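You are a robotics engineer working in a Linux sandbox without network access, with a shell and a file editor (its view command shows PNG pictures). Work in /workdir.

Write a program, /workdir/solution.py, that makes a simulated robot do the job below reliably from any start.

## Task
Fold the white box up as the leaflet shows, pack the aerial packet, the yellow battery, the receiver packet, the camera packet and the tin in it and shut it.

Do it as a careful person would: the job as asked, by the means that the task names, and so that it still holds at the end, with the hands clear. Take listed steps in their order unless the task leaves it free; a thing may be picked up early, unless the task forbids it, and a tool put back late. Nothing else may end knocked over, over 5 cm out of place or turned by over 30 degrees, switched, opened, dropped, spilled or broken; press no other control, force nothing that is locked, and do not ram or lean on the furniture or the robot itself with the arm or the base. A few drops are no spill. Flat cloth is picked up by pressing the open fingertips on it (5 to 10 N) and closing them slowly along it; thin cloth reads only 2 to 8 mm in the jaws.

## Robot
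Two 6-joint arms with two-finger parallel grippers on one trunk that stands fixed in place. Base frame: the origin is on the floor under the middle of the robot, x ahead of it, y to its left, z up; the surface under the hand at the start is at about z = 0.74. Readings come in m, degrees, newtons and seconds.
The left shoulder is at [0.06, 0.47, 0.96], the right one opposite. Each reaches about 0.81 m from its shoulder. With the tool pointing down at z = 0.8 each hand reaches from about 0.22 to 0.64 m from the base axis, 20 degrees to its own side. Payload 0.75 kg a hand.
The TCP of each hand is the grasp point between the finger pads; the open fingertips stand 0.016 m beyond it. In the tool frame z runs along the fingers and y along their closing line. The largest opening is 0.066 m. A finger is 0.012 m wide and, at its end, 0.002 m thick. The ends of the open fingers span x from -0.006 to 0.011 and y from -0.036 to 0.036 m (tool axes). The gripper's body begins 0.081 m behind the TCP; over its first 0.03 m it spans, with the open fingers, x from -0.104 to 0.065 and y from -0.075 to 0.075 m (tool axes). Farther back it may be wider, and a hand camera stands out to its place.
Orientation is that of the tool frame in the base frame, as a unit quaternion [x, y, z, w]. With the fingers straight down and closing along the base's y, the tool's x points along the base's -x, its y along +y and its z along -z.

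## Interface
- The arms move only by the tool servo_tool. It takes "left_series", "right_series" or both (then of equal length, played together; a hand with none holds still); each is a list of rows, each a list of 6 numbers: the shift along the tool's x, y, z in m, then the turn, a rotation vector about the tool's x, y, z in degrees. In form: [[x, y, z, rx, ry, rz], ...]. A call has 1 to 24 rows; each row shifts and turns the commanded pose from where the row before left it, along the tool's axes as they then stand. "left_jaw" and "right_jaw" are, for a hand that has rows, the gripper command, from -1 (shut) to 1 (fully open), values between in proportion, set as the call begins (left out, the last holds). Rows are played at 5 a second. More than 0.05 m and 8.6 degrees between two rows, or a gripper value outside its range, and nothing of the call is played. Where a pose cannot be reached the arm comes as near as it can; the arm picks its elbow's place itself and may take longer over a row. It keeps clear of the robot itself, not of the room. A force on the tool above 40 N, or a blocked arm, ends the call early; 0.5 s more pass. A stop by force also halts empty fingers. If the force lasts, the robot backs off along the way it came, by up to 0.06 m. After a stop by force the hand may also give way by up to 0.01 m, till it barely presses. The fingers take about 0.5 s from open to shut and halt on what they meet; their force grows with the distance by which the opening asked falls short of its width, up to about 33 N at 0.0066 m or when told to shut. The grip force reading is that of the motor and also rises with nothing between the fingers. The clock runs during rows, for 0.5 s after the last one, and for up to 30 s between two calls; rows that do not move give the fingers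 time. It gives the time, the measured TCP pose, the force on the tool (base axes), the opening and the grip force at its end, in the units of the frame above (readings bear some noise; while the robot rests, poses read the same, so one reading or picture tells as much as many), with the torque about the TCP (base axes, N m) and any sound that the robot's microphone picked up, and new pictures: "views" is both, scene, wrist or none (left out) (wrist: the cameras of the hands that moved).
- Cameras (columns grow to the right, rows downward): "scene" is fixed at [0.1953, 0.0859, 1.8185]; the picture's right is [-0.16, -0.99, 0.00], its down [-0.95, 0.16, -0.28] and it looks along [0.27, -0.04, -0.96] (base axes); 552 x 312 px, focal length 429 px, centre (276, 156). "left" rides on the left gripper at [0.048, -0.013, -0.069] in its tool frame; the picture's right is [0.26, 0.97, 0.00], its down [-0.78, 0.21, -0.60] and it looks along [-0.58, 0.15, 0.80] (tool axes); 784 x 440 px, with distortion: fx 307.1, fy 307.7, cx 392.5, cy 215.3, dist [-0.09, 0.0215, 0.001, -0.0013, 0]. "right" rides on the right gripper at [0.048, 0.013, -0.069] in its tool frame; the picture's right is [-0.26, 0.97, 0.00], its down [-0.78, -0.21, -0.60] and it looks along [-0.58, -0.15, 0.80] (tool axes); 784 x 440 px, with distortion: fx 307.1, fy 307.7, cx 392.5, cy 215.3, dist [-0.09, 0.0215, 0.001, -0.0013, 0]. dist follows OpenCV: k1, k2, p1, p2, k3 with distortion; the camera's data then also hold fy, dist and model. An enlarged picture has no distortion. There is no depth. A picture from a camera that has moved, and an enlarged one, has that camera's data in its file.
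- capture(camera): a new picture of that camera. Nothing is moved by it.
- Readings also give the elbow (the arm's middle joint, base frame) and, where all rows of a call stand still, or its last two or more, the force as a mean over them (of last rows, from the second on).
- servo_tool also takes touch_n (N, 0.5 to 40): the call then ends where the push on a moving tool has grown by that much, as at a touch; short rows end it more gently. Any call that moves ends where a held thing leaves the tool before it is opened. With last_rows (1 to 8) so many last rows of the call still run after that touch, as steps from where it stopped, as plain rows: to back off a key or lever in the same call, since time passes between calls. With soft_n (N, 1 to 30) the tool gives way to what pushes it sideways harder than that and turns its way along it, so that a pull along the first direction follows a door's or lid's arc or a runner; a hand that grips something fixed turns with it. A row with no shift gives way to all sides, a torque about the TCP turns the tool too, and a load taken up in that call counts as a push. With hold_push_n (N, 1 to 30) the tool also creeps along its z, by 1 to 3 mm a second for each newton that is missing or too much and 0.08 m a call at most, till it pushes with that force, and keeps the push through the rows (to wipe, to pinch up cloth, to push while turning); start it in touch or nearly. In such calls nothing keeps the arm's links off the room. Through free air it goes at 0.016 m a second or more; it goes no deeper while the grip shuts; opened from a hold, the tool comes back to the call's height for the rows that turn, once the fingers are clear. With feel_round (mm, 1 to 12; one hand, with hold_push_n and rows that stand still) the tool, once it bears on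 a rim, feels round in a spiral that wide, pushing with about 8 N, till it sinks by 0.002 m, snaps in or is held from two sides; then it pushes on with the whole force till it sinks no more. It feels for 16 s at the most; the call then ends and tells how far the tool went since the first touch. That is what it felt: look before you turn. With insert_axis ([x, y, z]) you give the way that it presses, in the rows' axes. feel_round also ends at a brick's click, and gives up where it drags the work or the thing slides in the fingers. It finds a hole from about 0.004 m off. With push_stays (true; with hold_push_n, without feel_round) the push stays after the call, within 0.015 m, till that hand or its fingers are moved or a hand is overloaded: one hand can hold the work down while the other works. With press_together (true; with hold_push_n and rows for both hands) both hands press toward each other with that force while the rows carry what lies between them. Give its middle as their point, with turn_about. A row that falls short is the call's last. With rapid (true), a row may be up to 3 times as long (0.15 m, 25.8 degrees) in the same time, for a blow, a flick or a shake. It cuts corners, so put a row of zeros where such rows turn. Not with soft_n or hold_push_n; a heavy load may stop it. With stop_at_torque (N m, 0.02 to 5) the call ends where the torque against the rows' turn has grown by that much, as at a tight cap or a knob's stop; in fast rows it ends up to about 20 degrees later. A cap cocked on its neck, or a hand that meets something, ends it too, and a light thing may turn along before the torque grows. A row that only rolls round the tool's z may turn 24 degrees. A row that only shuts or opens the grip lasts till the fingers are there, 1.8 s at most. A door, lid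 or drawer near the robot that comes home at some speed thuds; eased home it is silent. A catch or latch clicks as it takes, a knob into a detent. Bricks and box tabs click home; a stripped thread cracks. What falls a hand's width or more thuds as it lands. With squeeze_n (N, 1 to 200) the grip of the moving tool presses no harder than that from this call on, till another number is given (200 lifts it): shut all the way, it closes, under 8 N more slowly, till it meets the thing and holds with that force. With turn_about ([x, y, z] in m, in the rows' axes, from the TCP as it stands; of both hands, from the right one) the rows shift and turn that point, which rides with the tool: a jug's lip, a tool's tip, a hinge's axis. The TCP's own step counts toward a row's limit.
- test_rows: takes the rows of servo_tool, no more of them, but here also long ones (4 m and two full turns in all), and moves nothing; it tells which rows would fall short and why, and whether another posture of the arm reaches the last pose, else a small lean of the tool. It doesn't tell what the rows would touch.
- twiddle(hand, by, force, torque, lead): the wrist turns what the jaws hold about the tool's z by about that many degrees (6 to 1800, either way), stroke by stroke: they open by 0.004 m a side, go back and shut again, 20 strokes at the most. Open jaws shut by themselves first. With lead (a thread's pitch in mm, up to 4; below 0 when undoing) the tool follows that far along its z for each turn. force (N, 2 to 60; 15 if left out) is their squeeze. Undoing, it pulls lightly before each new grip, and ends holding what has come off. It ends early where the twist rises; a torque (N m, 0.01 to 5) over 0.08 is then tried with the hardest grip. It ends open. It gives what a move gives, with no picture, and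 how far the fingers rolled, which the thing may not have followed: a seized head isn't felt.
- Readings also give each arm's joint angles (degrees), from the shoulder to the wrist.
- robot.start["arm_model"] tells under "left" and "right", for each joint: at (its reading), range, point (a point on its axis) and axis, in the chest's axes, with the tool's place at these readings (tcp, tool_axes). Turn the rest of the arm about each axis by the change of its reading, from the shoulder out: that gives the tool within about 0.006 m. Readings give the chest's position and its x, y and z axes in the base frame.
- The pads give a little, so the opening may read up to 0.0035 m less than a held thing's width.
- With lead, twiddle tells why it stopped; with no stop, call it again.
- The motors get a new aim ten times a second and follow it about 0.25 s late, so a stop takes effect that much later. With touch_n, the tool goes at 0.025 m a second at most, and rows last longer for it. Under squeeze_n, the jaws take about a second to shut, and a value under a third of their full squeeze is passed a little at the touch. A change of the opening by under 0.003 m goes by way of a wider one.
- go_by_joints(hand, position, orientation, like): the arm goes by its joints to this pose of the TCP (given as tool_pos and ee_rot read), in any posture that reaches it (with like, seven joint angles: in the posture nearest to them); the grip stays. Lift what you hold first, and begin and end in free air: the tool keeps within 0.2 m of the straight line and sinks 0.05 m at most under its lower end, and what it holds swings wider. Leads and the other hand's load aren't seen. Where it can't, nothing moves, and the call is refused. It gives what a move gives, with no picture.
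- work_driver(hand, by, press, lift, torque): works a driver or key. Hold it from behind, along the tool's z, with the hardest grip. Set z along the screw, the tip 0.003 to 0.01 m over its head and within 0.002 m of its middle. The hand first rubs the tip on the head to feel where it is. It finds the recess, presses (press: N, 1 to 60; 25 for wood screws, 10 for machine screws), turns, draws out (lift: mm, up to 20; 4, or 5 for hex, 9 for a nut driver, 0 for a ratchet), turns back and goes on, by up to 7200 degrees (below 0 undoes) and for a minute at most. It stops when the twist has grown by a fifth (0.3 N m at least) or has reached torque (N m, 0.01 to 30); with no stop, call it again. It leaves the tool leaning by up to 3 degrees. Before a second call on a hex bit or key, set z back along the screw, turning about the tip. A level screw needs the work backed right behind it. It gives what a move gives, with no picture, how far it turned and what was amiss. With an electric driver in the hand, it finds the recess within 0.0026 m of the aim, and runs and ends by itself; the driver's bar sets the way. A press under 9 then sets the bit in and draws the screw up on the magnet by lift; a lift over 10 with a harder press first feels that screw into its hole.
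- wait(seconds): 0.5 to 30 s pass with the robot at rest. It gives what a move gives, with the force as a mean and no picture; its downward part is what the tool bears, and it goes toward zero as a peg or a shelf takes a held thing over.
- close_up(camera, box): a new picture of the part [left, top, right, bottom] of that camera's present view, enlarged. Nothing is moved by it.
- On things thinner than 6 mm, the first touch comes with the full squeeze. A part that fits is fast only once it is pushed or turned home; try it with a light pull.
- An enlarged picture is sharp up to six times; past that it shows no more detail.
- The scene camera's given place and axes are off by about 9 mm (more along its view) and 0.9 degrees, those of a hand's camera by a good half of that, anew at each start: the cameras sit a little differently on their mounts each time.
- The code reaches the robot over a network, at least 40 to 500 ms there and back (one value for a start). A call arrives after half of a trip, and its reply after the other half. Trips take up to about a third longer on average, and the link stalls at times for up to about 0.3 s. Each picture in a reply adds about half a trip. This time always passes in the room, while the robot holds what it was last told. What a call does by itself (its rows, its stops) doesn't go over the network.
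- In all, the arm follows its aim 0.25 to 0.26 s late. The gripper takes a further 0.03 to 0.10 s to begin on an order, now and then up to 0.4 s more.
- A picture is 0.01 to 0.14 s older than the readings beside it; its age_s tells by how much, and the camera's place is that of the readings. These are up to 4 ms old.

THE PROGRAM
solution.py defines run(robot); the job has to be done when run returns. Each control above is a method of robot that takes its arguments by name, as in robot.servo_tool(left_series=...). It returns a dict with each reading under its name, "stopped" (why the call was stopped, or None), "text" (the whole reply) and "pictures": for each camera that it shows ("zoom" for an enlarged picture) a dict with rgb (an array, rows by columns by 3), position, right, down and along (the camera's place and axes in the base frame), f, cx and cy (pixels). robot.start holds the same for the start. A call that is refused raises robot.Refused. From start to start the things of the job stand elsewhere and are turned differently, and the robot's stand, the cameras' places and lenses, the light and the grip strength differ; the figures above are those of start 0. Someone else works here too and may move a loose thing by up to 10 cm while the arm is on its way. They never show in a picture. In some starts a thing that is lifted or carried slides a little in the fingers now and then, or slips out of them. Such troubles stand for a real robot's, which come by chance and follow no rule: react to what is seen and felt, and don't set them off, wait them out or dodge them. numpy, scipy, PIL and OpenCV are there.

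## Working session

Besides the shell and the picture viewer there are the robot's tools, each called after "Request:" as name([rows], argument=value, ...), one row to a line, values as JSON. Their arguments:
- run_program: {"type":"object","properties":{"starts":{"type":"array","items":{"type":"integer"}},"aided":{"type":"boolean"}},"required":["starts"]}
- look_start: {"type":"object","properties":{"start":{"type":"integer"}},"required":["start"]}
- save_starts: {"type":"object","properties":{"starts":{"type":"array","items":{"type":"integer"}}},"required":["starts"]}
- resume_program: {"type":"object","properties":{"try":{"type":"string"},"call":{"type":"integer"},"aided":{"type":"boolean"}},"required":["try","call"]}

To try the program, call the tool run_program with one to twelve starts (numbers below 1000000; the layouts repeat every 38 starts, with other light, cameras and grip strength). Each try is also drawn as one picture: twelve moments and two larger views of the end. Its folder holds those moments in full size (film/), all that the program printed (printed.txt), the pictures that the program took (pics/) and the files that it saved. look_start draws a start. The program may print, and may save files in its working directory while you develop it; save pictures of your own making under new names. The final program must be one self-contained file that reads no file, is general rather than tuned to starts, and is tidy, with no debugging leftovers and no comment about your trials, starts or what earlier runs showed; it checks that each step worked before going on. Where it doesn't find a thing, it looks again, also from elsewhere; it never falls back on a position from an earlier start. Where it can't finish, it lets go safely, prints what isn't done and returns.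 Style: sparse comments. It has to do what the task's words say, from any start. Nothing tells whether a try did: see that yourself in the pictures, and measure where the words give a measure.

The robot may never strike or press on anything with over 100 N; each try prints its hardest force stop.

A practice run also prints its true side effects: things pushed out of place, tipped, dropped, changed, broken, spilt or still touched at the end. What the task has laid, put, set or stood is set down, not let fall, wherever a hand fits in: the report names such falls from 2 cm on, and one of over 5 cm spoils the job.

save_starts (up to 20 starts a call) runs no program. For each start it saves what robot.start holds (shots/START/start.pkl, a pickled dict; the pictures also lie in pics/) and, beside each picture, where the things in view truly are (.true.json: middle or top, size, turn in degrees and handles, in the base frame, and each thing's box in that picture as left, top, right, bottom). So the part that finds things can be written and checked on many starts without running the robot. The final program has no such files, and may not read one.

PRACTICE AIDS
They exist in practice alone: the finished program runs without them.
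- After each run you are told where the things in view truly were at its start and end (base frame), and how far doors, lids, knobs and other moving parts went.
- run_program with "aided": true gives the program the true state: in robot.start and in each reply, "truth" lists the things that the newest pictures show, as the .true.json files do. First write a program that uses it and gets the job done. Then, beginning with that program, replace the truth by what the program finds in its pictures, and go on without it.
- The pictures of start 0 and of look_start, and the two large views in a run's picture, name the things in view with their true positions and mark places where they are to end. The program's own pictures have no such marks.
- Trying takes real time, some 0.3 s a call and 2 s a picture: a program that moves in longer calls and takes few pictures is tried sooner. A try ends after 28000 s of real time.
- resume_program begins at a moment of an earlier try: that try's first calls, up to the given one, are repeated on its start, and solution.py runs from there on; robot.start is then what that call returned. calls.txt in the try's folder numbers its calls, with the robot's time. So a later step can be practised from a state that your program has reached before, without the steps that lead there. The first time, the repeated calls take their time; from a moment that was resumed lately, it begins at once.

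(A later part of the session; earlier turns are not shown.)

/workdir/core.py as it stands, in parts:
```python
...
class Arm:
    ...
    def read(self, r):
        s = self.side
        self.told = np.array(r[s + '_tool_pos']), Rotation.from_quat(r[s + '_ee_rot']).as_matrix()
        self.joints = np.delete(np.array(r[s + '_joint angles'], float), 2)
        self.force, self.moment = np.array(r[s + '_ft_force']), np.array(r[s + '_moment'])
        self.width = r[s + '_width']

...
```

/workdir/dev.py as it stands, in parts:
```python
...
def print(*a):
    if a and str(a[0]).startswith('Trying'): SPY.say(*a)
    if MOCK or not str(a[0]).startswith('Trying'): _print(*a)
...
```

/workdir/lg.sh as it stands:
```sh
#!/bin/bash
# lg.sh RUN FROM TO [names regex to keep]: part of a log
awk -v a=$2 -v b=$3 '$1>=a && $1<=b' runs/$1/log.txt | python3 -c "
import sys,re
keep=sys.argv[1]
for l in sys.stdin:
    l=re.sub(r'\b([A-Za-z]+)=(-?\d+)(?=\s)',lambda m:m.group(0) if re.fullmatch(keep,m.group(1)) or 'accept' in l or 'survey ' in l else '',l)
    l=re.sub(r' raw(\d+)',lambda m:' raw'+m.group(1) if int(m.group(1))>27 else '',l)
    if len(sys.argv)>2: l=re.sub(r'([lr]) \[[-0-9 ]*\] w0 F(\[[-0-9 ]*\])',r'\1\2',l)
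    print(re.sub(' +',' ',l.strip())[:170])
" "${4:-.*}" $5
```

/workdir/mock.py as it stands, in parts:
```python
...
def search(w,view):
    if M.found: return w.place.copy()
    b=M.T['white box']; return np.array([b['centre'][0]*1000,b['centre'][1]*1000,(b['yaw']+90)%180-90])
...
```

```bash
cd /workdir && ./lg.sh 056_start4 386 420 'front|rim|inner|NFE|FFE' h; echo; ./lg.sh 056_start13 379 414 'front|rim|inner|NFE|FFE' h; echo;  ./lg.sh 056_start9 302 375 'front|rim|inner|NFE|FFE' h
```

```text
386 l[1 9 18] | r [-7 -114 60] w66 F[-1 -1 -3] rim=14 inner=-2 NFE=86 FFE=86
386 pry front (12, 35) False turned 31 push 14 rim=14 inner=-2 NFE=86 FFE=86
387 l[-1 2 23] | r [-3 -156 72] w66 F[-0 0 -4] rim=14 inner=-1 NFE=86 FFE=86
389 shot r run/get_under/look true rim=14 inner=-1 NFE=86 FFE=86
389 accept 0.94 46 place [400.5 -74.4 0.5] err [-8.5 1.6 0.5] front=1(0) rim=12(14) inner=-0(-1)
390 l[-1 3 24] | r[-4 0 2] rim=14 inner=-1 NFE=86 FFE=86
391 l[-2 8 27] raw29 | r[0 -4 -2] front=22 rim=44 inner=12 NFE=86 FFE=86
392 l[-3 11 22] | r [4 -135 52] w56 F[-1 -3 6] front=45 rim=40 inner=9 NFE=86 FFE=86
393 l[-2 10 21] | r [4 -117 56] w56 F[-1 -3 0] front=59 rim=40 inner=9 NFE=86 FFE=86
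394 l[-2 10 21] | r [3 -96 59] w56 F[-4 -3 4] front=77 rim=35 inner=8 NFE=87 FFE=87
395 l[0 9 17] | r [3 -80 58] w48 F[-4 -3 1] front=84 rim=29 inner=5 NFE=88 FFE=88
396 l[0 6 21] | r [3 -79 64] w56 F[-4 -1 2] front=82 rim=27 inner=4 NFE=88 FFE=88
397 l[1 7 21] | r [2 -70 62] w55 F[-2 -2 1] front=91 rim=30 inner=5 NFE=93 FFE=94
398 l[1 7 22] | r [3 -67 57] w55 F[-2 -3 3] front=91 rim=40 inner=9 NFE=95 FFE=96
399 l[1 6 22] | r [4 -63 52] w54 F[-2 -1 5] front=92 rim=52 inner=14 NFE=100 FFE=99
400 l[2 7 22] | r [2 -62 42] w52 F[-3 -1 8] front=91 rim=64 inner=22 NFE=98 FFE=98
401 l[1 5 22] | r [3 -64 32] w49 F[-2 -1 4] front=89 rim=88 inner=21 NFE=92 FFE=92
402 l[1 6 21] | r [2 -63 28] w44 F[-3 -1 6] front=88 rim=97 inner=21 NFE=90 FFE=90
403 l[1 6 21] | r [3 -65 23] w38 F[-3 -1 6] front=88 rim=97 inner=36 NFE=90 FFE=90
404 l[3 5 20] | r [4 -69 17] w31 F[-4 -2 6] front=88 rim=98 inner=52 NFE=90 FFE=90
405 !! stopped in row 3 (right hand): the held thing left the tool; the commanded pose is now the measured
406 l[8 -7 14] | r [6 -67 21] w25 F[1 -1 4] front=90 rim=97 inner=54 NFE=90 FFE=90
407 l[9 -8 19] | r [5 -69 20] w20 F[2 1 3] front=89 rim=96 inner=62 NFE=90 FFE=90
408 l[7 -6 22] | r [4 -68 21] w21 F[-1 -2 2] front=90 rim=94 inner=64 NFE=90 FFE=90
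409 l[7 -8 23] | r [4 -69 22] w17 F[0 -1 -1] front=89 rim=89 inner=73 NFE=90 FFE=90
410 l[8 -8 21] | r [4 -68 22] w19 F[-2 0 2] front=90 rim=83 inner=79 NFE=91 FFE=91
411 l[8 -9 22] | r [5 -72 22] w10 F[-3 -3 8] front=90 rim=70 inner=107 NFE=90 FFE=90
412 l[7 -8 22] | r [4 -72 21] w10 F[-2 -1 5] front=90 rim=69 inner=110 NFE=91 FFE=91
413 l[7 -8 20] | r [4 -71 21] w9 F[2 5 1] front=90 rim=70 inner=110 NFE=90 FFE=90
414 >> heard: click, click
414 l[7 -7 21] | r [5 -71 20] w10 F[-1 -1 3] front=90 rim=80 inner=101 NFE=90 FFE=90
415 l[5 -6 21] | r [4 -72 19] w9 F[7 8 -6] front=90 rim=80 inner=101 NFE=90 FFE=90
416 l[6 -6 22] | r [3 -73 24] w28 F[0 0 -4] front=90 rim=79 inner=100 NFE=90 FFE=90
417 l[6 -6 23] | r [2 -75 112] w28 F[1 1 -3] front=90 rim=79 inner=100 NFE=90 FFE=90
419 l[5 -5 22] | r [9 -92 178] w66 F[0 -0 -4] front=90 rim=79 inner=100 NFE=90 FFE=90

379 l[-2 10 21] | r [-2 -123 57] w66 F[3 -6 -3] front=12 rim=36 inner=14 NFE=88 FFE=89
379 pry front (12, 35) False turned 29 push 14 front=12 rim=36 inner=14 NFE=88 FFE=89
380 l[-2 1 20] | r [-2 -157 67] w66 F[1 -1 -3] rim=14 FFE=89
382 shot r run/get_under/look true rim=14 FFE=89
382 accept 1.00 45 place [407.3 -66. 0.1] err [ 3.3 0. -0.9] front=0(-0) rim=13(14) inner=0(-0)
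383 l[-0 -1 20] | r[-4 -1 3] rim=14 FFE=89
384 l[-2 4 23] | r[-0 -5 -2] front=24 rim=41 inner=11 NFE=88 FFE=89
385 l[-2 9 24] | r [3 -135 52] w56 F[-1 -4 4] front=49 rim=34 inner=7 NFE=88 FFE=89
386 l[-2 9 23] | r [3 -117 55] w56 F[-0 -4 -0] front=63 rim=34 inner=7 NFE=88 FFE=89
387 l[-2 7 22] | r [2 -99 58] w56 F[-3 -3 2] front=79 rim=29 inner=6 NFE=88 FFE=89
388 l[-1 8 17] | r [1 -78 59] w48 F[-3 -3 2] front=86 rim=26 inner=4 NFE=89 FFE=89
389 l[2 5 18] | r [1 -78 64] w56 F[-3 -2 2] front=83 rim=25 inner=4 NFE=88 FFE=89
390 l[1 9 22] | r [2 -71 62] w55 F[-2 -3 1] front=91 rim=28 inner=5 NFE=93 FFE=94
391 l[1 7 23] | r [3 -67 58] w55 F[-2 -3 3] front=91 rim=38 inner=9 NFE=98 FFE=96
392 l[-0 7 24] | r [3 -64 52] w53 F[-2 -2 4] front=92 rim=49 inner=15 NFE=102 FFE=99
393 l[1 6 23] | r [3 -63 44] w52 F[-5 -4 10] front=91 rim=49 inner=34 NFE=99 FFE=98
394 l[1 6 24] | r [4 -63 37] w48 F[-3 -4 11] front=91 rim=48 inner=59 NFE=96 FFE=96
395 l[1 6 24] | r [1 -62 27] w44 F[-1 -1 5] front=87 rim=53 inner=73 NFE=89 FFE=89
396 l[2 6 23] | r [-0 -64 20] w38 F[-3 -1 4] front=88 rim=54 inner=85 NFE=89 FFE=89
397 l[1 5 22] | r [-0 -67 17] w30 F[-4 -3 6] front=88 rim=54 inner=97 NFE=89 FFE=89
398 l[2 1 23] | r [4 -67 13] w28 F[1 0 2] front=89 rim=50 inner=104 NFE=90 FFE=90
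399 l[1 1 26] raw28 | r [5 -76 12] w8 F[-0 -8 7] front=91 rim=58 inner=122 NFE=90 FFE=90
400 l[0 1 24] | r [5 -76 11] w9 F[-2 -3 -4] front=90 rim=60 inner=119 NFE=90 FFE=90
401 l[1 -0 23] | r [4 -76 10] w9 F[6 3 1] front=90 rim=59 inner=120 NFE=90 FFE=90
402 l[0 0 24] | r [4 -77 11] w9 F[-1 -3 -3] front=90 rim=61 inner=119 NFE=90 FFE=90
403 l[0 1 24] | r [5 -76 11] w9 F[5 2 0] front=90 rim=60 inner=120 NFE=90 FFE=90
404 l[-0 2 24] | r [4 -76 11] w9 F[-1 -4 -3] front=90 rim=61 inner=119 NFE=90 FFE=90
405 l[1 0 23] | r [4 -76 10] w9 F[5 4 1] front=90 rim=60 inner=120 NFE=90 FFE=90
406 l[1 1 25] | r [4 -77 11] w9 F[-2 -3 -3] front=90 rim=61 inner=118 NFE=90 FFE=90
407 l[1 1 23] | r [4 -75 10] w9 F[5 3 0] front=90 rim=60 inner=120 NFE=90 FFE=90
408 l[-2 1 25] | r [3 -76 12] w8 F[0 -2 0] front=90 rim=60 inner=119 NFE=90 FFE=90
409 l[0 1 22] | r [2 -73 14] w28 F[-5 -2 2] front=89 rim=52 inner=109 NFE=90 FFE=90
410 l[0 1 24] | r [2 -78 99] w28 F[-1 -0 -3] front=52 rim=34 inner=70 NFE=88 FFE=88
412 l[0 2 23] | r [13 -96 171] w66 F[1 -0 -2] front=52 rim=34 inner=70 NFE=88
414 shot r ensure/survey/top_view true front=52 rim=34 inner=70 NFE=88
414 accept 0.50 76 place [407.4 -65.5 1. ] err [ 0.4 -1.5 -0. ] front=53(52) rim=43(34) inner=61(70)
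414 survey front=53(52) rim=43(34) inner=61(70) <<<

302 l[2 8 18] | r [-8 -111 62] w66 F[-0 -1 -3] rim=11 inner=-1 NFE=87 FFE=88
302 pry front (12, 35) False turned 34 push 15 rim=11 inner=-1 NFE=87 FFE=88
303 l[0 0 24] | r [-1 -156 72] w66 F[-0 -0 -1] rim=11 inner=-1 NFE=87 FFE=88
305 shot r run/get_under/look true rim=11 inner=-1 NFE=87 FFE=88
305 accept 0.81 47 place [404.6 -73.7 -0.8] err [-2.4 -4.7 -0.8] front=1(0) rim=9(11) inner=0(-1)
306 l[0 -0 22] | r[-3 -1 2] rim=11 inner=-1 NFE=87 FFE=88
307 l[-1 6 27] raw28 | r[-0 -1 -2] rim=24 inner=-1 NFE=87 FFE=88
308 l[-1 8 22] | r [0 -134 49] w56 F[-0 -0 2] rim=24 inner=-1 NFE=87 FFE=88
309 l[2 6 22] | r [0 -114 55] w56 F[-2 -2 -2] rim=24 inner=-1 NFE=87 FFE=88
310 l[2 6 23] | r [1 -98 59] w56 F[-5 -1 1] rim=24 inner=-1 NFE=87 FFE=88
311 l[2 9 20] | r [1 -79 59] w48 F[-3 -1 1] rim=24 inner=-1 NFE=87 FFE=88
312 l[1 8 19] | r [1 -78 63] w56 F[-2 -1 2] rim=24 inner=-1 NFE=87 FFE=88
313 l[1 7 19] | r [2 -73 59] w54 F[-2 -1 -2] rim=24 inner=-1 NFE=87 FFE=88
314 l[2 8 22] | r [2 -67 55] w54 F[-1 -1 -2] rim=24 inner=-1 NFE=87 FFE=88
315 l[2 6 23] | r [2 -64 49] w54 F[-1 -0 -2] rim=24 inner=-1 NFE=87 FFE=88
316 l[2 7 24] | r [3 -63 42] w51 F[-5 -3 2] rim=24 inner=-1 NFE=87 FFE=88
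317 l[2 5 23] | r [2 -63 35] w48 F[-4 -2 0] rim=24 inner=-1 NFE=87 FFE=88
318 l[1 6 23] | r [1 -63 28] w44 F[-4 -4 1] rim=24 inner=-1 NFE=87 FFE=88
319 l[2 5 24] | r [2 -65 23] w37 F[-3 -3 1] rim=24 inner=-1 NFE=87 FFE=88
320 l[2 7 23] | r [2 -69 17] w30 F[-4 -4 0] rim=24 inner=-1 NFE=87 FFE=88
321 l[3 -4 24] | r [2 -66 9] w24 F[5 3 -2] rim=24 inner=-1 NFE=87 FFE=88
322 l[2 -2 23] | r[3 3 -3] rim=24 inner=-1 NFE=87 FFE=88
323 l[1 -1 24] | r[-3 -4 0] rim=24 inner=-1 NFE=87 FFE=88
324 l[2 -1 24] | r[3 3 -1] rim=24 inner=-1 NFE=87 FFE=88
325 l[3 -1 24] | r[-3 -3 -0] rim=24 inner=-1 NFE=87 FFE=88
326 l[2 -0 24] | r[4 3 -2] rim=24 inner=-1 NFE=87 FFE=88
327 l[2 -1 24] | r[-3 -3 0] rim=24 inner=-1 NFE=87 FFE=88
328 l[2 -0 24] | r[4 4 -3] rim=24 inner=-1 NFE=87 FFE=88
329 l[2 -1 24] | r[-3 -4 1] rim=24 inner=-1 NFE=87 FFE=88
330 l[2 -1 24] | r[4 3 -1] rim=24 inner=-1 NFE=87 FFE=88
331 l[2 0 24] | r[-3 -2 1] rim=24 inner=-1 NFE=87 FFE=88
332 l[2 -1 22] | r [2 -86 12] w28 F[3 4 -1] rim=24 inner=-1 NFE=87 FFE=88
333 l[2 -1 23] | r [2 -88 102] w28 F[-0 -0 -2] rim=24 inner=-1 NFE=87 FFE=88
335 l[3 0 24] | r [13 -85 181] w66 F[-0 1 -1] rim=24 NFE=87 FFE=88
337 shot r ensure/survey/top_view true rim=24 NFE=87 FFE=88
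337 accept 0.68 143 place [409.5 -71.8 0.6] err [-0.5 -5.8 -0.4] front=-1(0) rim=24(24) inner=0
337 survey front=-1(0) rim=24(24) inner=0
338 l[2 0 24] rim=24 NFE=87 FFE=88
338 hold l [-2 45 7] down 21 [2 0 24]
340 l[1 1 24] | r [-1 -156 56] w66 F[1 0 0] rim=24 inner=-1 NFE=87 FFE=88
342 shot r run/get_under/look true rim=24 inner=-1 NFE=87 FFE=88
342 accept 0.96 45 place [408.9 -72.2 0.6] err [-1.1 -6.2 -0.4] front=0(0) rim=24(24) inner=-0(-1)
343 l[1 1 24] | r[-4 -1 2] rim=24 inner=-1 NFE=87 FFE=88
344 l[1 3 26] | r[-0 -4 -3] front=23 rim=47 inner=7 NFE=87 FFE=88
345 l[0 6 22] | r [2 -133 53] w56 F[-1 -3 5] front=39 rim=53 inner=9 NFE=87 FFE=88
346 l[1 3 24] | r [1 -117 56] w56 F[-3 -4 1] front=49 rim=56 inner=10 NFE=87 FFE=88
347 l[1 4 24] | r [2 -100 58] w56 F[-3 -5 5] front=62 rim=56 inner=10 NFE=87 FFE=88
348 l[1 8 25] | r [2 -80 59] w48 F[-4 -4 3] front=78 rim=40 inner=5 NFE=87 FFE=88
349 l[-1 10 25] | r [1 -80 61] w55 F[-3 -3 1] front=79 rim=35 inner=3 NFE=88 FFE=88
350 l[-1 8 26] | r [1 -69 61] w55 F[-1 -3 -3] front=89 rim=37 inner=3 NFE=91 FFE=92
351 l[1 8 24] | r [1 -64 59] w55 F[-2 -2 1] front=91 rim=44 inner=5 NFE=95 FFE=96
352 l[-1 8 24] | r [2 -66 58] w55 F[-2 -1 2] front=90 rim=45 inner=5 NFE=95 FFE=95
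353 l[0 8 25] | r [2 -64 50] w54 F[-2 -1 3] front=89 rim=59 inner=11 NFE=96 FFE=96
354 l[1 9 24] | r [2 -63 42] w51 F[-4 -2 10] front=87 rim=76 inner=13 NFE=101 FFE=101
355 l[0 8 23] | r [3 -64 34] w49 F[-3 -1 6] front=89 rim=92 inner=13 NFE=99 FFE=100
356 l[1 5 25] | r [4 -64 34] w44 F[-5 -6 13] front=87 rim=94 inner=18 NFE=95 FFE=96
357 l[0 7 25] | r [4 -64 32] w44 F[-1 -3 14] front=87 rim=93 inner=20 NFE=95 FFE=96
358 l[0 8 25] | r [4 -64 31] w44 F[-1 -3 14] front=87 rim=92 inner=25 NFE=94 FFE=95
359 !! stopped in row 2 (right hand): the held thing left the tool; the commanded pose is now the measured
360 l[8 -6 14] | r [-1 -65 26] w38 F[0 0 -2] front=88 rim=92 inner=38 NFE=89 FFE=89
361 l[10 -7 19] | r [-1 -65 27] w38 F[-1 -1 -2] front=87 rim=92 inner=38 NFE=89 FFE=89
362 l[9 -9 21] | r [-2 -64 27] w38 F[1 4 0] front=87 rim=92 inner=38 NFE=89 FFE=89
363 l[8 -7 21] | r [-3 -70 17] w30 F[-3 0 5] front=90 rim=98 inner=54 NFE=90 FFE=90
364 !! stopped in row 5 (right hand): the held thing left the tool; the commanded pose is now the measured
365 l[0 0 24] | r [2 -68 17] w23 F[-4 -6 10] front=90 rim=96 inner=60 NFE=90 FFE=90
366 l[-1 0 26] | r [3 -69 17] w21 F[2 0 -0] front=89 rim=96 inner=64 NFE=90 FFE=90
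367 l[-1 1 27] raw28 | r [3 -69 19] w21 F[-5 -3 -2] front=90 rim=88 inner=72 NFE=90 FFE=90
368 l[-1 3 23] | r [4 -75 20] w9 F[-2 -6 5] front=90 rim=70 inner=110 NFE=90 FFE=90
369 >> heard: click, click
369 l[-0 1 23] | r [4 -75 20] w9 F[-3 -2 -0] front=90 rim=80 inner=100 NFE=90 FFE=90
370 l[-0 -0 23] | r [3 -75 19] w8 F[7 6 -6] front=90 rim=80 inner=101 NFE=90 FFE=90
371 l[0 -0 21] | r [2 -75 26] w28 F[-0 0 -2] front=90 rim=80 inner=100 NFE=90 FFE=90
372 l[1 -1 22] | r [3 -77 117] w28 F[-0 0 -2] front=90 rim=80 inner=100 NFE=90 FFE=90
374 l[1 1 21] | r [15 -85 181] w66 F[1 1 -2] front=90 rim=80 inner=100 NFE=90 FFE=90
```

```bash
cd /workdir && for s in 13:388:400 31:526:545 20:510:526 24:395:404 4:395:405; do IFS=: read a b c <<< $s; ./lg.sh 056_start$a $b $c 'front|rim|inner|NFE|FFE|NS|FS' h | sed 's/^\([0-9]*\) [lr]\[[-0-9 ]*\]/\1/'; echo; done; ls runs/056_start13 runs/056_start13/film | head -40
```

```text
388 | r [1 -78 59] w48 F[-3 -3 2] front=86 rim=26 inner=4 NS=83 NFE=89 FFE=89
389 | r [1 -78 64] w56 F[-3 -2 2] front=83 rim=25 inner=4 NS=83 NFE=88 FFE=89
390 | r [2 -71 62] w55 F[-2 -3 1] front=91 rim=28 inner=5 NS=83 NFE=93 FFE=94
391 | r [3 -67 58] w55 F[-2 -3 3] front=91 rim=38 inner=9 NS=83 NFE=98 FFE=96
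392 | r [3 -64 52] w53 F[-2 -2 4] front=92 rim=49 inner=15 NS=83 NFE=102 FFE=99
393 | r [3 -63 44] w52 F[-5 -4 10] front=91 rim=49 inner=34 NS=83 NFE=99 FFE=98
394 | r [4 -63 37] w48 F[-3 -4 11] front=91 rim=48 inner=59 NS=84 NFE=96 FFE=96
395 | r [1 -62 27] w44 F[-1 -1 5] front=87 rim=53 inner=73 NS=85 NFE=89 FFE=89
396 | r [-0 -64 20] w38 F[-3 -1 4] front=88 rim=54 inner=85 NS=86 NFE=89 FFE=89
397 | r [-0 -67 17] w30 F[-4 -3 6] front=88 rim=54 inner=97 NS=86 NFE=89 FFE=89
398 | r [4 -67 13] w28 F[1 0 2] front=89 rim=50 inner=104 NS=87 NFE=90 FFE=90
399 raw28 | r [5 -76 12] w8 F[-0 -8 7] front=91 rim=58 inner=122 NS=88 NFE=90 FFE=90
400 | r [5 -76 11] w9 F[-2 -3 -4] front=90 rim=60 inner=119 NS=88 NFE=90 FFE=90

526 | r [1 -67 57] w54 F[-2 -4 1] front=92 rim=39 inner=10 NS=82 NFE=100 FFE=100
527 | r [1 -64 51] w54 F[-3 -3 2] front=92 rim=53 inner=12 NS=82 NFE=102 FFE=103
528 | r [2 -63 45] w52 F[-6 -6 11] front=92 rim=53 inner=29 NS=82 NFE=102 FFE=102
529 | r [2 -61 41] w48 F[-5 -5 16] front=92 rim=44 inner=53 NS=83 NFE=100 FFE=100
530 | r [3 -62 39] w48 F[-1 -3 18] front=91 rim=41 inner=62 NS=83 NFE=99 FFE=99
531 | r [-3 -66 21] w44 F[-3 -1 5] front=87 rim=55 inner=79 NS=85 NFE=89 FFE=89
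532 | r [-5 -64 21] w44 F[-3 -1 3] front=87 rim=55 inner=78 NS=86 NFE=89 FFE=89
533 | r [-4 -61 22] w44 F[-4 -3 1] front=86 rim=52 inner=76 NS=86 NFE=89 FFE=89
534 !! stopped in row 2 (right hand): the held thing left the tool; the commanded pose is now the measured
535 | r [-1 -64 23] w36 F[0 -0 1] front=88 rim=51 inner=87 NS=86 NFE=90 FFE=90
536 !! stopped in row 2 (right hand): the held thing left the tool; the commanded pose is now the measured
537 | r [3 -66 32] w30 F[-5 -5 3] front=89 rim=47 inner=90 NS=86 NFE=90 FFE=91
538 | r [3 -67 27] w30 F[1 3 5] front=88 rim=48 inner=97 NS=86 NFE=89 FFE=89
539 | r [1 -68 22] w30 F[2 3 5] front=89 rim=48 inner=102 NS=86 NFE=89 FFE=89
540 !! stopped in row 3 (right hand): the held thing left the tool; the commanded pose is now the measured
541 raw29 | r [4 -67 14] w23 F[-2 -3 3] front=89 rim=48 inner=111 NS=87 NFE=90 FFE=90
542 | r [5 -74 14] w8 F[3 -2 -1] front=91 rim=58 inner=122 NS=88 NFE=90 FFE=90
543 | r [4 -74 15] w9 F[-2 -2 -4] front=90 rim=60 inner=120 NS=88 NFE=90 FFE=90
544 | r [4 -73 15] w9 F[6 5 -6] front=90 rim=59 inner=120 NS=88 NFE=90 FFE=90
545 | r [3 -74 16] w9 F[-3 -2 -3] front=90 rim=60 inner=119 NS=88 NFE=90 FFE=90

510 | r [-1 -79 58] w48 F[-3 -3 3] front=85 rim=30 inner=5 NS=85 NFE=93 FFE=88
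511 | r [-2 -78 63] w56 F[-3 -3 1] front=83 rim=27 inner=4 NS=85 NFE=93 FFE=88
512 | r [-1 -71 61] w55 F[-1 -2 -0] front=90 rim=30 inner=5 NS=85 NFE=93 FFE=93
513 | r [0 -67 57] w55 F[-2 -2 2] front=91 rim=40 inner=9 NS=85 NFE=96 FFE=96
514 | r [0 -63 51] w53 F[-3 -3 5] front=92 rim=51 inner=14 NS=85 NFE=107 FFE=99
515 | r [0 -62 44] w51 F[-6 -5 7] front=91 rim=54 inner=31 NFE=104 FS=83 FFE=98
516 | r [1 -62 38] w48 F[-4 -5 11] front=91 rim=52 inner=52 NFE=99 FS=84 FFE=97
517 | r [0 -64 28] w44 F[-1 -1 7] front=91 rim=59 inner=64 NFE=94 FS=86 FFE=94
518 | r [-3 -64 20] w38 F[-3 -2 4] front=87 rim=62 inner=77 NFE=89 FS=86 FFE=89
519 | r [-2 -69 13] w29 F[-3 -2 2] front=88 rim=58 inner=96 NFE=89 FS=87 FFE=89
520 | r [-3 -69 13] w31 F[-3 -3 -1] front=88 rim=57 inner=95 NFE=89 FS=87 FFE=89
521 | r [-3 -69 13] w30 F[-1 -1 1] front=88 rim=56 inner=96 NFE=89 FS=87 FFE=89
522 !! stopped in row 3 (right hand): the held thing left the tool; the commanded pose is now the measured
523 | r [2 -69 15] w25 F[-1 -3 0] front=89 rim=53 inner=103 NFE=90 FS=87 FFE=90
524 | r [3 -75 15] w8 F[0 -5 1] front=90 rim=59 inner=120 NFE=90 FS=88 FFE=90
525 | r [3 -75 18] w9 F[-4 -5 -2] front=90 rim=60 inner=119 NFE=90 FS=88 FFE=90
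526 | r [3 -75 15] w9 F[5 3 -7] front=90 rim=60 inner=120 NFE=90 FS=88 FFE=90

395 l [1 -60 28] w44 F[-1 -3 7] | r[-0 8 22] front=91 rim=47 inner=75 NS=84 NFE=94 FS=84 FFE=94
396 !! stopped in row 2 (left hand): the held thing left the tool; the commanded pose is now the measured o
397 l [-1 -65 27] w37 F[-4 -3 3] | r[6 2 12] front=88 rim=45 inner=88 NS=85 NFE=89 FS=85 FFE=90
398 l [-2 -64 26] w38 F[-4 -3 4] | r[6 2 17] front=88 rim=45 inner=89 NS=85 NFE=90 FS=85 FFE=90
399 l [-2 -68 18] w30 F[-3 -3 7] | r[7 -4 20] front=90 rim=46 inner=104 NS=86 NFE=91 FS=86 FFE=91
400 !! stopped in row 5 (left hand): the held thing left the tool; the commanded pose is now the measured o
401 l [3 -67 19] w25 F[-9 -8 8] | r[8 -4 22] front=90 rim=43 inner=111 NS=87 NFE=91 FS=87 FFE=91
402 l [5 -75 18] w8 F[-1 -6 3] | r[6 -2 25] front=91 rim=57 inner=122 NS=88 NFE=90 FS=88 FFE=90
403 l [4 -75 18] w9 F[-4 -2 -1] | r[5 -2 23] front=90 rim=60 inner=120 NS=88 NFE=90 FS=88 FFE=90
404 l [4 -74 18] w9 F[6 3 -4] | r[5 -4 23] front=90 rim=59 inner=120 NS=88 NFE=90 FS=88 FFE=90

395 | r [3 -80 58] w48 F[-4 -3 1] front=84 rim=29 inner=5 NS=83 NFE=88 FS=81 FFE=88
396 | r [3 -79 64] w56 F[-4 -1 2] front=82 rim=27 inner=4 NS=83 NFE=88 FS=81 FFE=88
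397 | r [2 -70 62] w55 F[-2 -2 1] front=91 rim=30 inner=5 NS=83 NFE=93 FS=81 FFE=94
398 | r [3 -67 57] w55 F[-2 -3 3] front=91 rim=40 inner=9 NS=83 NFE=95 FS=81 FFE=96
399 | r [4 -63 52] w54 F[-2 -1 5] front=92 rim=52 inner=14 NS=82 NFE=100 FS=82 FFE=99
400 | r [2 -62 42] w52 F[-3 -1 8] front=91 rim=64 inner=22 NS=85 NFE=98 FS=85 FFE=98
401 | r [3 -64 32] w49 F[-2 -1 4] front=89 rim=88 inner=21 NS=89 NFE=92 FS=89 FFE=92
402 | r [2 -63 28] w44 F[-3 -1 6] front=88 rim=97 inner=21 NS=90 NFE=90 FS=90 FFE=90
403 | r [3 -65 23] w38 F[-3 -1 6] front=88 rim=97 inner=36 NS=90 NFE=90 FS=90 FFE=90
404 | r [4 -69 17] w31 F[-4 -2 6] front=88 rim=98 inner=52 NS=90 NFE=90 FS=90 FFE=90
405 !! stopped in row 3 (right hand): the held thing left the tool; the commanded pose is now the measured

runs/056_start13:
calls.txt
film
film.png
log.txt
pics
printed.txt
shots.pkl
solution.py

runs/056_start13/film:
00_0s.png
01_36s.png
02_73s.png
03_110s.png
04_155s.png
05_216s.png
06_268s.png
07_386s.png
08_534s.png
09_661s.png
10_774s.png
11_892s.png
```

```bash
cd /workdir && ./lg.sh 056_start4 89 112 'FS' | cut -c1-150; echo; ./lg.sh 056_start31 196 280 'FS' | cut -c1-150
```

```text
89 shot l <genexpr>/transfer/close_look true
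89 things aer [459 341]162 e[-10 3]0 | cam [432 442]147 e[-10 2]0
89 transfer aerial packet True [272 306 11]
89 == fold the sides up
90 CK stage
91 CK ensure
91 slide [383. -60.6 30.8] -> [398. -67. 0.]
93 l [54 304 96] w0 F[0 -5 -1]
95 r [-66 -161 98] w0 F[1 -0 2]
96 l [58 302 16] w0 F[-0 -1 4] | r [-64 -159 13] w0 F[1 -0 1]
97 l [53 302 4] w0 F[-1 10 15] | r [-67 -161 4] w0 F[-4 0 15]
98 l [53 303 4] w0 F[-1 10 16] | r [-67 -162 4] w0 F[-3 1 12]
99 l [76 294 5] w0 F[-2 3 1] | r [-76 -158 4] w0 F[4 -1 -1]
100 l [99 287 3] w0 F[-2 3 2] | r [-86 -153 5] w0 F[5 -1 2]
101 l [120 280 1] w0 F[-1 4 1] | r [-97 -147 4] w0 F[5 -2 3]
102 l [130 273 -0] w0 F[-19 22 32] raw39 | r [-107 -142 4] w0 F[5 -1 6]
103 !! stopped in row 3 (left hand): the force on the tool passed its limit at 40 N (the readings are from
103 Trying again: stopped in row 3 (left hand): the force on the tool passed its limit at 40 N (the readings are from after the stop); the commanded p
109 r [55 -51 190] w66 F[-9 -2 -2]
111 shot r measure_side/survey/top_view true
111 accept 0.32 61 place [376.9 -58.1 27.5] err [6.9 3.9 3.5] FS=57(0)
111 survey FS=57(0) <<<
111 slide [376.9 -58.1 27.5] -> [398. -67. 0.]

196 r [13 -85 177] w66 F[-4 -3 -1]
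198 shot r station/slide/top_view true
198 accept 0.89 210 place [395.7 -69.4 1.3] err [2.7 0.6 0.3]
201 l [-3 23 9] w0 F[-3 4 4]
202 l [0 21 7] w0 F[-4 6 22]
202 hold l [0 21 7] down 13 [-4 6 22]
204 l [1 21 8] w0 F[-6 7 20] | r [122 -28 36] w66 F[1 1 1]
206 shot r fold_side/fold/look true
206 accept 0.82 140 place [397.6 -70.9 1.4] err [2.6 1.1 0.4] FS=0(0)
207 l [-1 23 7] w0 F[-3 2 22] | r [123 -26 14] w66 F[-4 -2 1]
208 l [-1 23 7] w0 F[-3 1 20] | r [121 -26 10] w66 F[-6 -3 0]
209 l [-1 22 7] w0 F[-2 0 22] | r [123 -26 9] w66 F[1 0 1]
210 l [-1 22 7] w0 F[-1 2 22] | r [122 -26 9] w66 F[-5 -2 1]
211 l [-1 22 7] w0 F[-3 -0 21] | r [123 -26 9] w66 F[-6 -4 4]
212 l [-1 22 7] w0 F[-3 1 21] | r [123 -26 8] w66 F[-3 -3 5]
213 l [-1 22 7] w0 F[-2 1 23] | r [123 -25 9] w66 F[-6 -6 7]
214 l [-1 22 7] w0 F[-2 0 22] | r [123 -25 9] w65 F[-8 -7 8]
215 l [-1 22 7] w0 F[-3 1 21] | r [123 -25 8] w65 F[-8 -7 8]
216 l [-2 22 8] w0 F[-10 4 26] | r [116 -28 9] w66 F[20 3 -3]
217 l [-2 22 7] w0 F[-11 4 26] | r [116 -28 12] w66 F[20 3 -4] FS=3
218 l [-1 22 8] w0 F[-8 4 22] | r [115 -29 13] w66 F[17 2 -5] FS=5
219 l [-2 21 8] w0 F[-6 5 23] | r [116 -29 15] w66 F[14 3 -3] FS=6
220 l [-1 21 8] w0 F[-6 2 24] | r [115 -29 17] w66 F[15 4 -4] FS=10
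221 l [-1 21 8] w0 F[-7 1 23] | r [114 -29 20] w66 F[16 3 -5] FS=12
222 l [-2 21 7] w0 F[-5 3 24] | r [103 -22 20] w66 F[7 4 -4]
222 pry far side (14, 20) False turned 13 push 3
223 l [-2 22 7] w0 F[-3 4 22] | r [122 -25 32] w66 F[7 4 -2]
225 shot r fold_side/fold/look true
225 accept 0.85 138 place [396.8 -72.7 0.3] err [3.8 0.3 0.3] FS=0(0)
226 l [-1 23 7] w0 F[-4 1 22] | r [123 -27 13] w66 F[2 2 2]
227 l [-1 23 7] w0 F[-3 2 22] | r [121 -27 10] w66 F[2 1 1]
228 l [-1 23 7] w0 F[-5 2 22] | r [121 -26 10] w66 F[-5 -3 2]
229 l [-1 23 7] w0 F[-4 3 23] | r [122 -25 8] w66 F[-7 -4 4]
230 l [-1 23 7] w0 F[-3 1 21] | r [123 -24 9] w66 F[3 1 6]
231 l [-1 23 7] w0 F[-3 2 22] | r [123 -24 9] w66 F[2 -0 6]
232 l [-1 23 7] w0 F[-2 1 21] | r [123 -25 8] w66 F[-4 -4 7]
233 l [-1 23 7] w0 F[-3 2 24] | r [123 -24 9] w66 F[-3 -4 7]
234 l [-1 23 7] w0 F[-3 3 23] | r [123 -24 8] w65 F[-6 -4 7]
235 l [-2 22 8] w0 F[-10 2 24] | r [115 -28 11] w66 F[20 3 -3] FS=2
236 l [-2 22 8] w0 F[-9 3 26] | r [115 -29 11] w66 F[15 -0 -5] FS=2
237 l [-3 22 7] w0 F[-11 4 26] | r [114 -29 15] w66 F[20 2 -3] FS=7
238 l [-3 22 7] w0 F[-10 3 26] | r [114 -29 16] w66 F[15 1 -5] FS=9
239 l [-2 22 8] w0 F[-11 2 24] | r [113 -29 19] w66 F[20 3 -4] FS=12
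240 l [-3 21 8] w0 F[-9 3 21] | r [113 -29 21] w66 F[19 3 -4] FS=15
241 l [-3 21 8] w0 F[-7 3 21] | r [99 -21 22] w66 F[6 3 -3]
241 pry far side (16, 20) False turned 16 push 6
242 l [-2 22 8] w0 F[-1 -4 18] | r [122 -25 34] w66 F[4 1 -3]
244 shot r fold_side/fold/look true
244 accept 0.85 138 place [395.5 -73.7 -0.9] err [4.5 1.3 0.1] FS=1(0)
245 l [-2 23 8] w0 F[-1 -3 24] | r [123 -26 15] w66 F[1 0 2]
246 l [-2 23 7] w0 F[-0 -4 24] | r [122 -26 12] w66 F[1 0 1]
247 l [-2 23 7] w0 F[-0 -4 24] | r [120 -26 9] w66 F[0 -1 1]
248 l [-2 23 7] w0 F[-0 -5 24] | r [121 -26 8] w66 F[-6 -3 2]
249 l [-2 23 7] w0 F[2 -5 23] | r [122 -26 9] w66 F[-5 -3 2]
250 l [-2 23 7] w0 F[1 -6 24] | r [123 -26 9] w66 F[-6 -4 4]
251 l [-2 23 7] w0 F[0 -6 23] | r [124 -26 9] w66 F[-5 -5 6]
252 l [-1 23 7] w0 F[1 -6 23] | r [124 -25 8] w66 F[1 -3 6]
253 l [-1 23 7] w0 F[2 -5 22] | r [124 -24 8] w66 F[-0 -4 7]
254 l [-2 23 7] w0 F[-10 2 31] raw31 | r [115 -27 11] w66 F[21 5 -3] FS=3
255 l [-2 23 7] w0 F[-9 1 22] | r [115 -27 12] w66 F[17 2 -6] FS=4
256 l [-2 23 7] w0 F[-7 2 21] | r [115 -26 14] w66 F[16 4 -5] FS=6
257 l [-2 23 7] w0 F[-5 -3 25] | r [115 -27 16] w66 F[10 3 -4] FS=8
258 l [-2 22 8] w0 F[-6 -1 20] | r [114 -27 18] w66 F[14 4 -5] FS=11
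259 l [-2 23 7] w0 F[-3 -3 20] | r [109 -26 21] w66 F[6 3 -3]
260 l [-2 23 7] w0 F[-6 -5 28] raw28 | r [89 -21 15] w66 F[3 2 -3]
260 pry far side (12, 20) False turned 16 push 9
261 l [-2 23 7] w0 F[2 -7 22] | r [123 -25 26] w66 F[5 3 -2]
263 shot r fold_side/fold/look true
263 accept 0.85 137 place [393.3 -74.4 -1.6] err [3.3 0.6 0.4] FS=0(0)
264 l [-0 24 7] w0 F[1 -8 24] | r [121 -25 14] w66 F[3 1 2]
265 l [-0 24 7] w0 F[1 -7 23] | r [122 -26 12] w66 F[1 0 1]
266 l [-0 24 7] w0 F[-0 -8 23] | r [122 -27 10] w66 F[0 1 2]
267 l [-1 24 7] w0 F[1 -7 25] | r [123 -26 9] w66 F[-6 -2 0]
268 l [-1 24 7] w0 F[1 -8 24] | r [123 -25 9] w66 F[-6 -5 4]
269 l [-1 24 7] w0 F[2 -8 23] | r [124 -25 8] w66 F[-2 -2 3]
270 l [-1 24 7] w0 F[1 -7 23] | r [124 -25 8] w66 F[-2 -4 3]
271 l [-1 24 7] w0 F[0 -7 23] | r [124 -25 8] w66 F[-5 -4 5]
272 l [-1 24 7] w0 F[0 -7 23] | r [124 -24 8] w66 F[-7 -5 7]
273 !! stopped in row 3 (left hand): the force on the tool passed its limit at 40 N (the readings are from
273 Trying again: stopped in row 3 (left hand): the force on the tool passed its limit at 40 N (the readings are from after the stop); the commanded p
280 shot r measure_side/survey/top_view true FS=2
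280 accept 0.95 186 place [390.7 -74.4 -2.4] err [2.7 0.6 0.6] FS=2(2)
280 survey FS=2(2)
```

```bash
cd /workdir && python3 - <<'E'
import re,glob
for f in sorted(glob.glob('runs/056*/log.txt')):
    L=open(f).read().split('\n'); out=[]
    for i,l in enumerate(L):
        m=re.match(r' *(\d+) pry (.*?) \((\d+), .*?\) (\w+) turned (\d+) push (-?\d+)',l)
        if m:
            name=m.group(2); key={'far side':'FS','near side':'NS','far wing':'FW','near wing':'NW','flap':'flap','front':'rim','lid':'lid'}[name]
            mx=0; j=i-1; n=0
            while 'shot' not in L[j]:
                k=re.search(rf'\b{key}=(-?\d+)',L[j]); 
                if k and 'accept' not in L[j]: mx=max(mx,int(k.group(1)))
                j-=1
            out.append(f'{key}:{m.group(3)}N{"+" if m.group(4)=="True" else "-"}{mx}')
    print(f.split('/')[1],' '.join(out))
    print('    slides',' | '.join(re.sub(r'\s+',' ',l.split('slide')[1].split('->')[0]) for l in L if re.match(r' *\d+ slide',l)))
E
```

```text
056_start13 FS:14N+21 FS:10N+25 NS:11N+22 NS:10N+28 rim:12N-36
    slides  [360.1 35. 1. ]  |  [392.9 -54.4 -0.6] 
056_start20 FS:14N+22 FS:10N+29 NS:11N-14 NS:13N-16 NS:9N+19 NS:10N+25 rim:12N-13 rim:14N-11 rim:10N-11 rim:16N-42
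    slides  [335.5 -94.7 25.7]  |  [329.8 -81.5 25.5]  |  [369. -73.4 10.7]  |  [388.3 -67.8 4.2]  |  [402.6 -68.3 3.8]  |  [410.5 -52.2 4.1] 
056_start24 FS:14N+26 FS:10N+30 NS:11N+22 NS:10N+26 rim:12N-25
    slides  [412.2 -7.8 -24.7]  |  [403.3 62.9 -3.1]  |  [416.3 63.5 -4.5]  |  [410. 44.2 -0.5] 
056_start31 FS:14N-12 FS:16N-15 FS:12N-11 FS:14N+21 FS:10N+24 NS:11N+18 NS:10N+25 rim:12N-37
    slides  [ 325.4 -138.3 11.2]  |  [376.1 -79.5 7.1]  |  [389.9 -78.2 -4.2] 
056_start4 FS:14N+26 FS:10N+27 NS:11N-13 NS:13N+22 NS:10N+26 rim:12N-28 FW:15N+21 FW:17N+27 FW:10N+31 NW:13N+20 NW:10N+25 flap:17N-14 flap:19N-16 flap:15N+23 flap:10N+26
    slides  [383. -60.6 30.8]  |  [376.9 -58.1 27.5]  |  [384.5 -67.7 -1. ]  |  [404.6 -63.2 4.2]  |  [392.8 -71.6 -4.2] 
056_start9 FS:14N+22 FS:10N+27 NS:11N-14 NS:13N-14 NS:9N+22 NS:10N+27 rim:12N-35 FW:15N+20 FW:10N+27 NW:13N-17 NW:15N+25 NW:10N+27 flap:17N+24 flap:10N+29 lid:10N+31
    slides  [405.4 -69.5 -5.3]  |  [412.5 -69.9 3.1] 
```

```bash
cd /workdir && ./lg.sh 056_start13 52 68 'x' | cut -c1-150; echo; ./lg.sh 056_start20 395 428 'NS|NBE' h| cut -c1-150; ./lg.sh 056_start20 134 150 'x' h| cut -c1-150
```

```text
52 shot r find/search/wide_view true
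52 things rec [571 368]25 e[8 7]2
52 == make room for the folding
53 CK stage
54 CK attempt
57 shot r <genexpr>/transfer/close_look true
57 things tin [389 -362]118 e[1 1]34
59 r [21 -399 81] w66 F[-4 -1 1]
64 Trying again: the tin was not gripped
67 CK attempt

395 l [102 140 22] w54 F[-5 3 2] | r[-7 -2 19] NS=81
396 l [94 68 19] w54 F[-5 5 1] | r[-7 -3 19] NS=81
397 l [90 58 19] w40 F[-6 5 2] | r[-7 -3 19] NS=81
398 l [92 48 19] w28 F[-6 6 1] | r[-6 -3 18] NS=81
399 l [95 48 19] w16 F[-4 5 1] | r[-5 -1 18] NS=81
400 l [90 49 16] w28 F[7 -5 -3] | r[-6 -2 18] NS=81
401 l [87 59 16] w40 F[6 -4 -3] | r[-6 -3 18] NS=81
402 l [86 100 101] w40 F[-0 0 -2] | r[-6 -1 18] NS=81
404 l [59 115 176] w66 F[-3 4 0] | r[-5 -1 17] NS=81
406 shot l ensure/survey/top_view true NS=81
406 accept 0.59 91 place [400.4 -67.9 1.7] err [-8.6 -0.9 -0.3] FS=81(81) FBE=88(88)
406 survey FS=81(81) FBE=88(88)
407 CK ensure
408 r[-5 -1 17] NS=81
408 hold r [0 -56 6] down 10 [-5 -1 17]
410 l [-89 117 74] w66 F[-0 -0 2] | r[-5 -1 17] NS=81 NBE=-5
412 shot l ensure/fold_ear/look true NS=81 NBE=-5
412 accept 0.48 92 place [400.8 -67.6 1.4] err [-8.2 -0.6 -0.6]
413 l [-90 115 21] w66 F[1 -0 2] | r[-5 -1 17] NS=81 NBE=-5
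414 l [-29 78 17] w66 F[-3 5 1] | r[-5 -0 17] NS=86 NBE=106
415 l [-43 145 15] w66 F[2 -3 -3] | r[-4 -2 18] NBE=54
416 l [-101 141 18] w54 F[4 -4 -5] | r[-5 -2 18] NS=85 NBE=54
417 l [-94 67 20] w54 F[-2 5 1] | r[-4 -0 18] NS=83 NBE=117
418 l [-88 56 20] w40 F[-3 4 2] | r[-4 -1 17] NS=81 NBE=129
419 l [-89 45 19] w28 F[-3 5 1] | r[-4 -1 16] NS=89 NBE=147
420 l [-93 41 19] w16 F[-1 0 1] | r[-3 -0 16] NS=94 NBE=166
421 l [-89 49 15] w28 F[1 -1 1] | r[-4 -1 16] NS=94 NBE=152
422 l [-87 58 18] w40 F[2 -5 -3] | r[-3 -2 17] NS=94 NBE=151
423 l [-88 100 101] w40 F[1 0 -2] | r[-3 -1 17] NS=94 NBE=151
425 l [-32 94 179] w66 F[-4 6 -0] | r[-3 -1 16] NS=94 NBE=151
427 shot l ensure/survey/top_view true NS=94 NBE=150
427 accept 0.44 100 place [405. -67. 1.4] err [-7. 0. 0.4] NS=93(94) NBE=90(150)
427 survey NS=93(94) NBE=90(150) <<<
427 == lock the front wall
428 CK stage
134 l[-11 8 12] | r[-3 -4 7]
135 l[-8 6 8] | r[-4 -5 11]
136 l[-0 -0 -4] | r[1 -0 -3]
139 r [13 -84 180] w66 F[-3 -3 -1]
141 shot r station/slide/top_view true
141 TRACK FAILED
144 shot r slide/find_box/wide_view true
144 accept 0.71 176 place [329.8 -81.5 25.5] err [-7.2 0.5 -0.5]
144 slide [329.8 -81.5 25.5] -> [396. -67. 0.]
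147 r[3 0 -1]
148 l[-0 0 3] | r[0 -0 2]
149 l[0 8 14] | r[-7 -1 10]
150 l[-1 8 11] | r[-7 -1 9]
```

```bash
cd /workdir && ./lg.sh 056_start20 428 456 'NS|NBE|rim' h| cut -c1-150;  ./lg.sh 056_start20 118 136 'x' | cut -c1-150; sed -n 59,66p runs/056_start13/calls.txt | cut -c1-250; grep -n -A3 -E "^ *(59|60|61|62|63|64) " runs/056_start13/log.txt | head -20
```

```text
428 CK stage
429 CK ensure
430 r[1 1 -3] NS=94 NBE=150
433 l[3 -4 -2] NS=94 NBE=150
434 l[-3 3 3] NS=94 NBE=150
435 l[-4 7 17] NS=94 NBE=150
436 l[-3 3 17] NS=94 NBE=150
437 l[-3 4 25] NS=85 NBE=90
437 hold l [0 45 7] down 18 [-3 4 25]
439 l[1 -2 23] | r [0 -156 114] w66 F[-4 -1 -0] NS=85 NBE=90
440 l[2 -3 19] | r [-2 -154 36] w66 F[-0 0 1] NS=85 NBE=90
442 shot r run/get_under/look true NS=85 NBE=90
442 accept 1.00 47 place [405.3 -67.8 1.4] err [-7.7 0.2 0.4] front=0(0) rim=-0(-0) inner=0(0)
443 l[0 0 24] | r [1 -155 10] w66 F[-1 1 1] NS=85 NBE=90
444 l[-1 1 24] | r [-1 -155 7] w66 F[-1 -0 2] NS=85 NBE=90
445 l[-1 2 24] | r [1 -152 7] w66 F[-2 -3 2] NS=85 NBE=90
446 l[-1 -0 22] | r [0 -154 5] w66 F[1 -1 4] NS=85 NBE=90
447 l[-2 6 21] | r [1 -149 5] w66 F[-5 -17 5] NS=85 NBE=90
448 l[-3 8 24] | r [1 -149 6] w66 F[-2 -14 -4] NS=85 NBE=90
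449 l[-3 8 23] | r [1 -149 8] w66 F[1 -10 -4] NS=85 NBE=90
450 l[-2 7 23] | r [1 -149 15] w66 F[0 -11 -3] rim=3 NS=85 NBE=90
451 l[-2 8 22] | r [1 -148 22] w66 F[0 -13 -4] rim=6 NS=85 NBE=90
452 l[-2 8 22] | r [1 -146 28] w66 F[-0 -12 -2] rim=9 NS=85 NBE=90
453 l[-2 8 23] | r [2 -143 37] w66 F[-1 -13 -1] rim=13 NS=85 NBE=90
454 l[-3 7 22] | r [-3 -126 45] w66 F[-1 0 -4] rim=-1 NS=85 NBE=90
454 pry front (12, 35) False turned 19 push 9 rim=-1 NS=85 NBE=90
455 l[-2 2 24] | r [0 -156 54] w66 F[1 1 -4] rim=-1 NS=85 NBE=90
118 shot l <genexpr>/transfer/close_look true
118 things cam [418 420]170 e[-4 0]-1
118 transfer camera packet True [298 428 11]
118 == fold the sides up
119 CK stage
120 CK ensure
120 slide [335.5 -94.7 25.7] -> [396. -67. 0.]
122 l [55 304 96] w0 F[1 -3 -0]
124 r [-22 -160 98] w0 F[-0 -0 2]
125 l [56 299 16] w0 F[-0 -1 4] | r [-18 -159 14] w0 F[-1 1 1]
126 l [54 305 4] w0 F[2 6 18] | r [-22 -160 3] w0 F[-3 -1 12]
127 l [54 305 4] w0 F[1 8 19] | r [-23 -160 3] w0 F[-5 -2 14]
128 l [83 295 6] w0 F[-0 3 2] | r [-23 -160 3] w0 F[-5 -1 17]
129 l [110 292 5] w0 F[-1 3 1] | r [-21 -160 4] w0 F[-2 -3 9]
130 l [138 287 3] w0 F[-1 3 0] | r [-21 -157 4] w0 F[-1 -2 6]
131 l [161 281 0] w0 F[-6 5 7] | r [-20 -151 4] w0 F[-3 -0 3]
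132 l [186 271 0] w0 F[-8 6 8] | r [-21 -149 4] w0 F[-2 -1 1]
133 l [212 261 0] w0 F[-8 4 5] | r [-21 -147 4] w0 F[-3 -4 7]
134 l [234 251 -1] w0 F[-11 8 12] | r [-20 -141 4] w0 F[-3 -4 7]
135 l [238 250 -0] w0 F[-8 6 8] | r [-21 -141 3] w0 F[-4 -5 11]
136 l [246 248 95] w0 F[-0 -0 -4] | r [-21 -138 93] w0 F[1 -0 -3]
59 85.7 s servo_tool
60 87.5 s servo_tool
61 88.4 s servo_tool
62 89.6 s servo_tool
63 90.8 s servo_tool
64 92.6 s servo_tool
65 93.9 s servo_tool
66 96.9 s servo_tool
46:  59     r [21 -399 81] w66 F[-4 -1 1] raw4 
47:  64 Trying again: the tin was not gripped
48-  67 CK attempt t=98
49-  69     r [-10 -422 108] w66 F[4 1 -1] raw5 
50-  71 shot r <genexpr>/transfer/close_look true 
```

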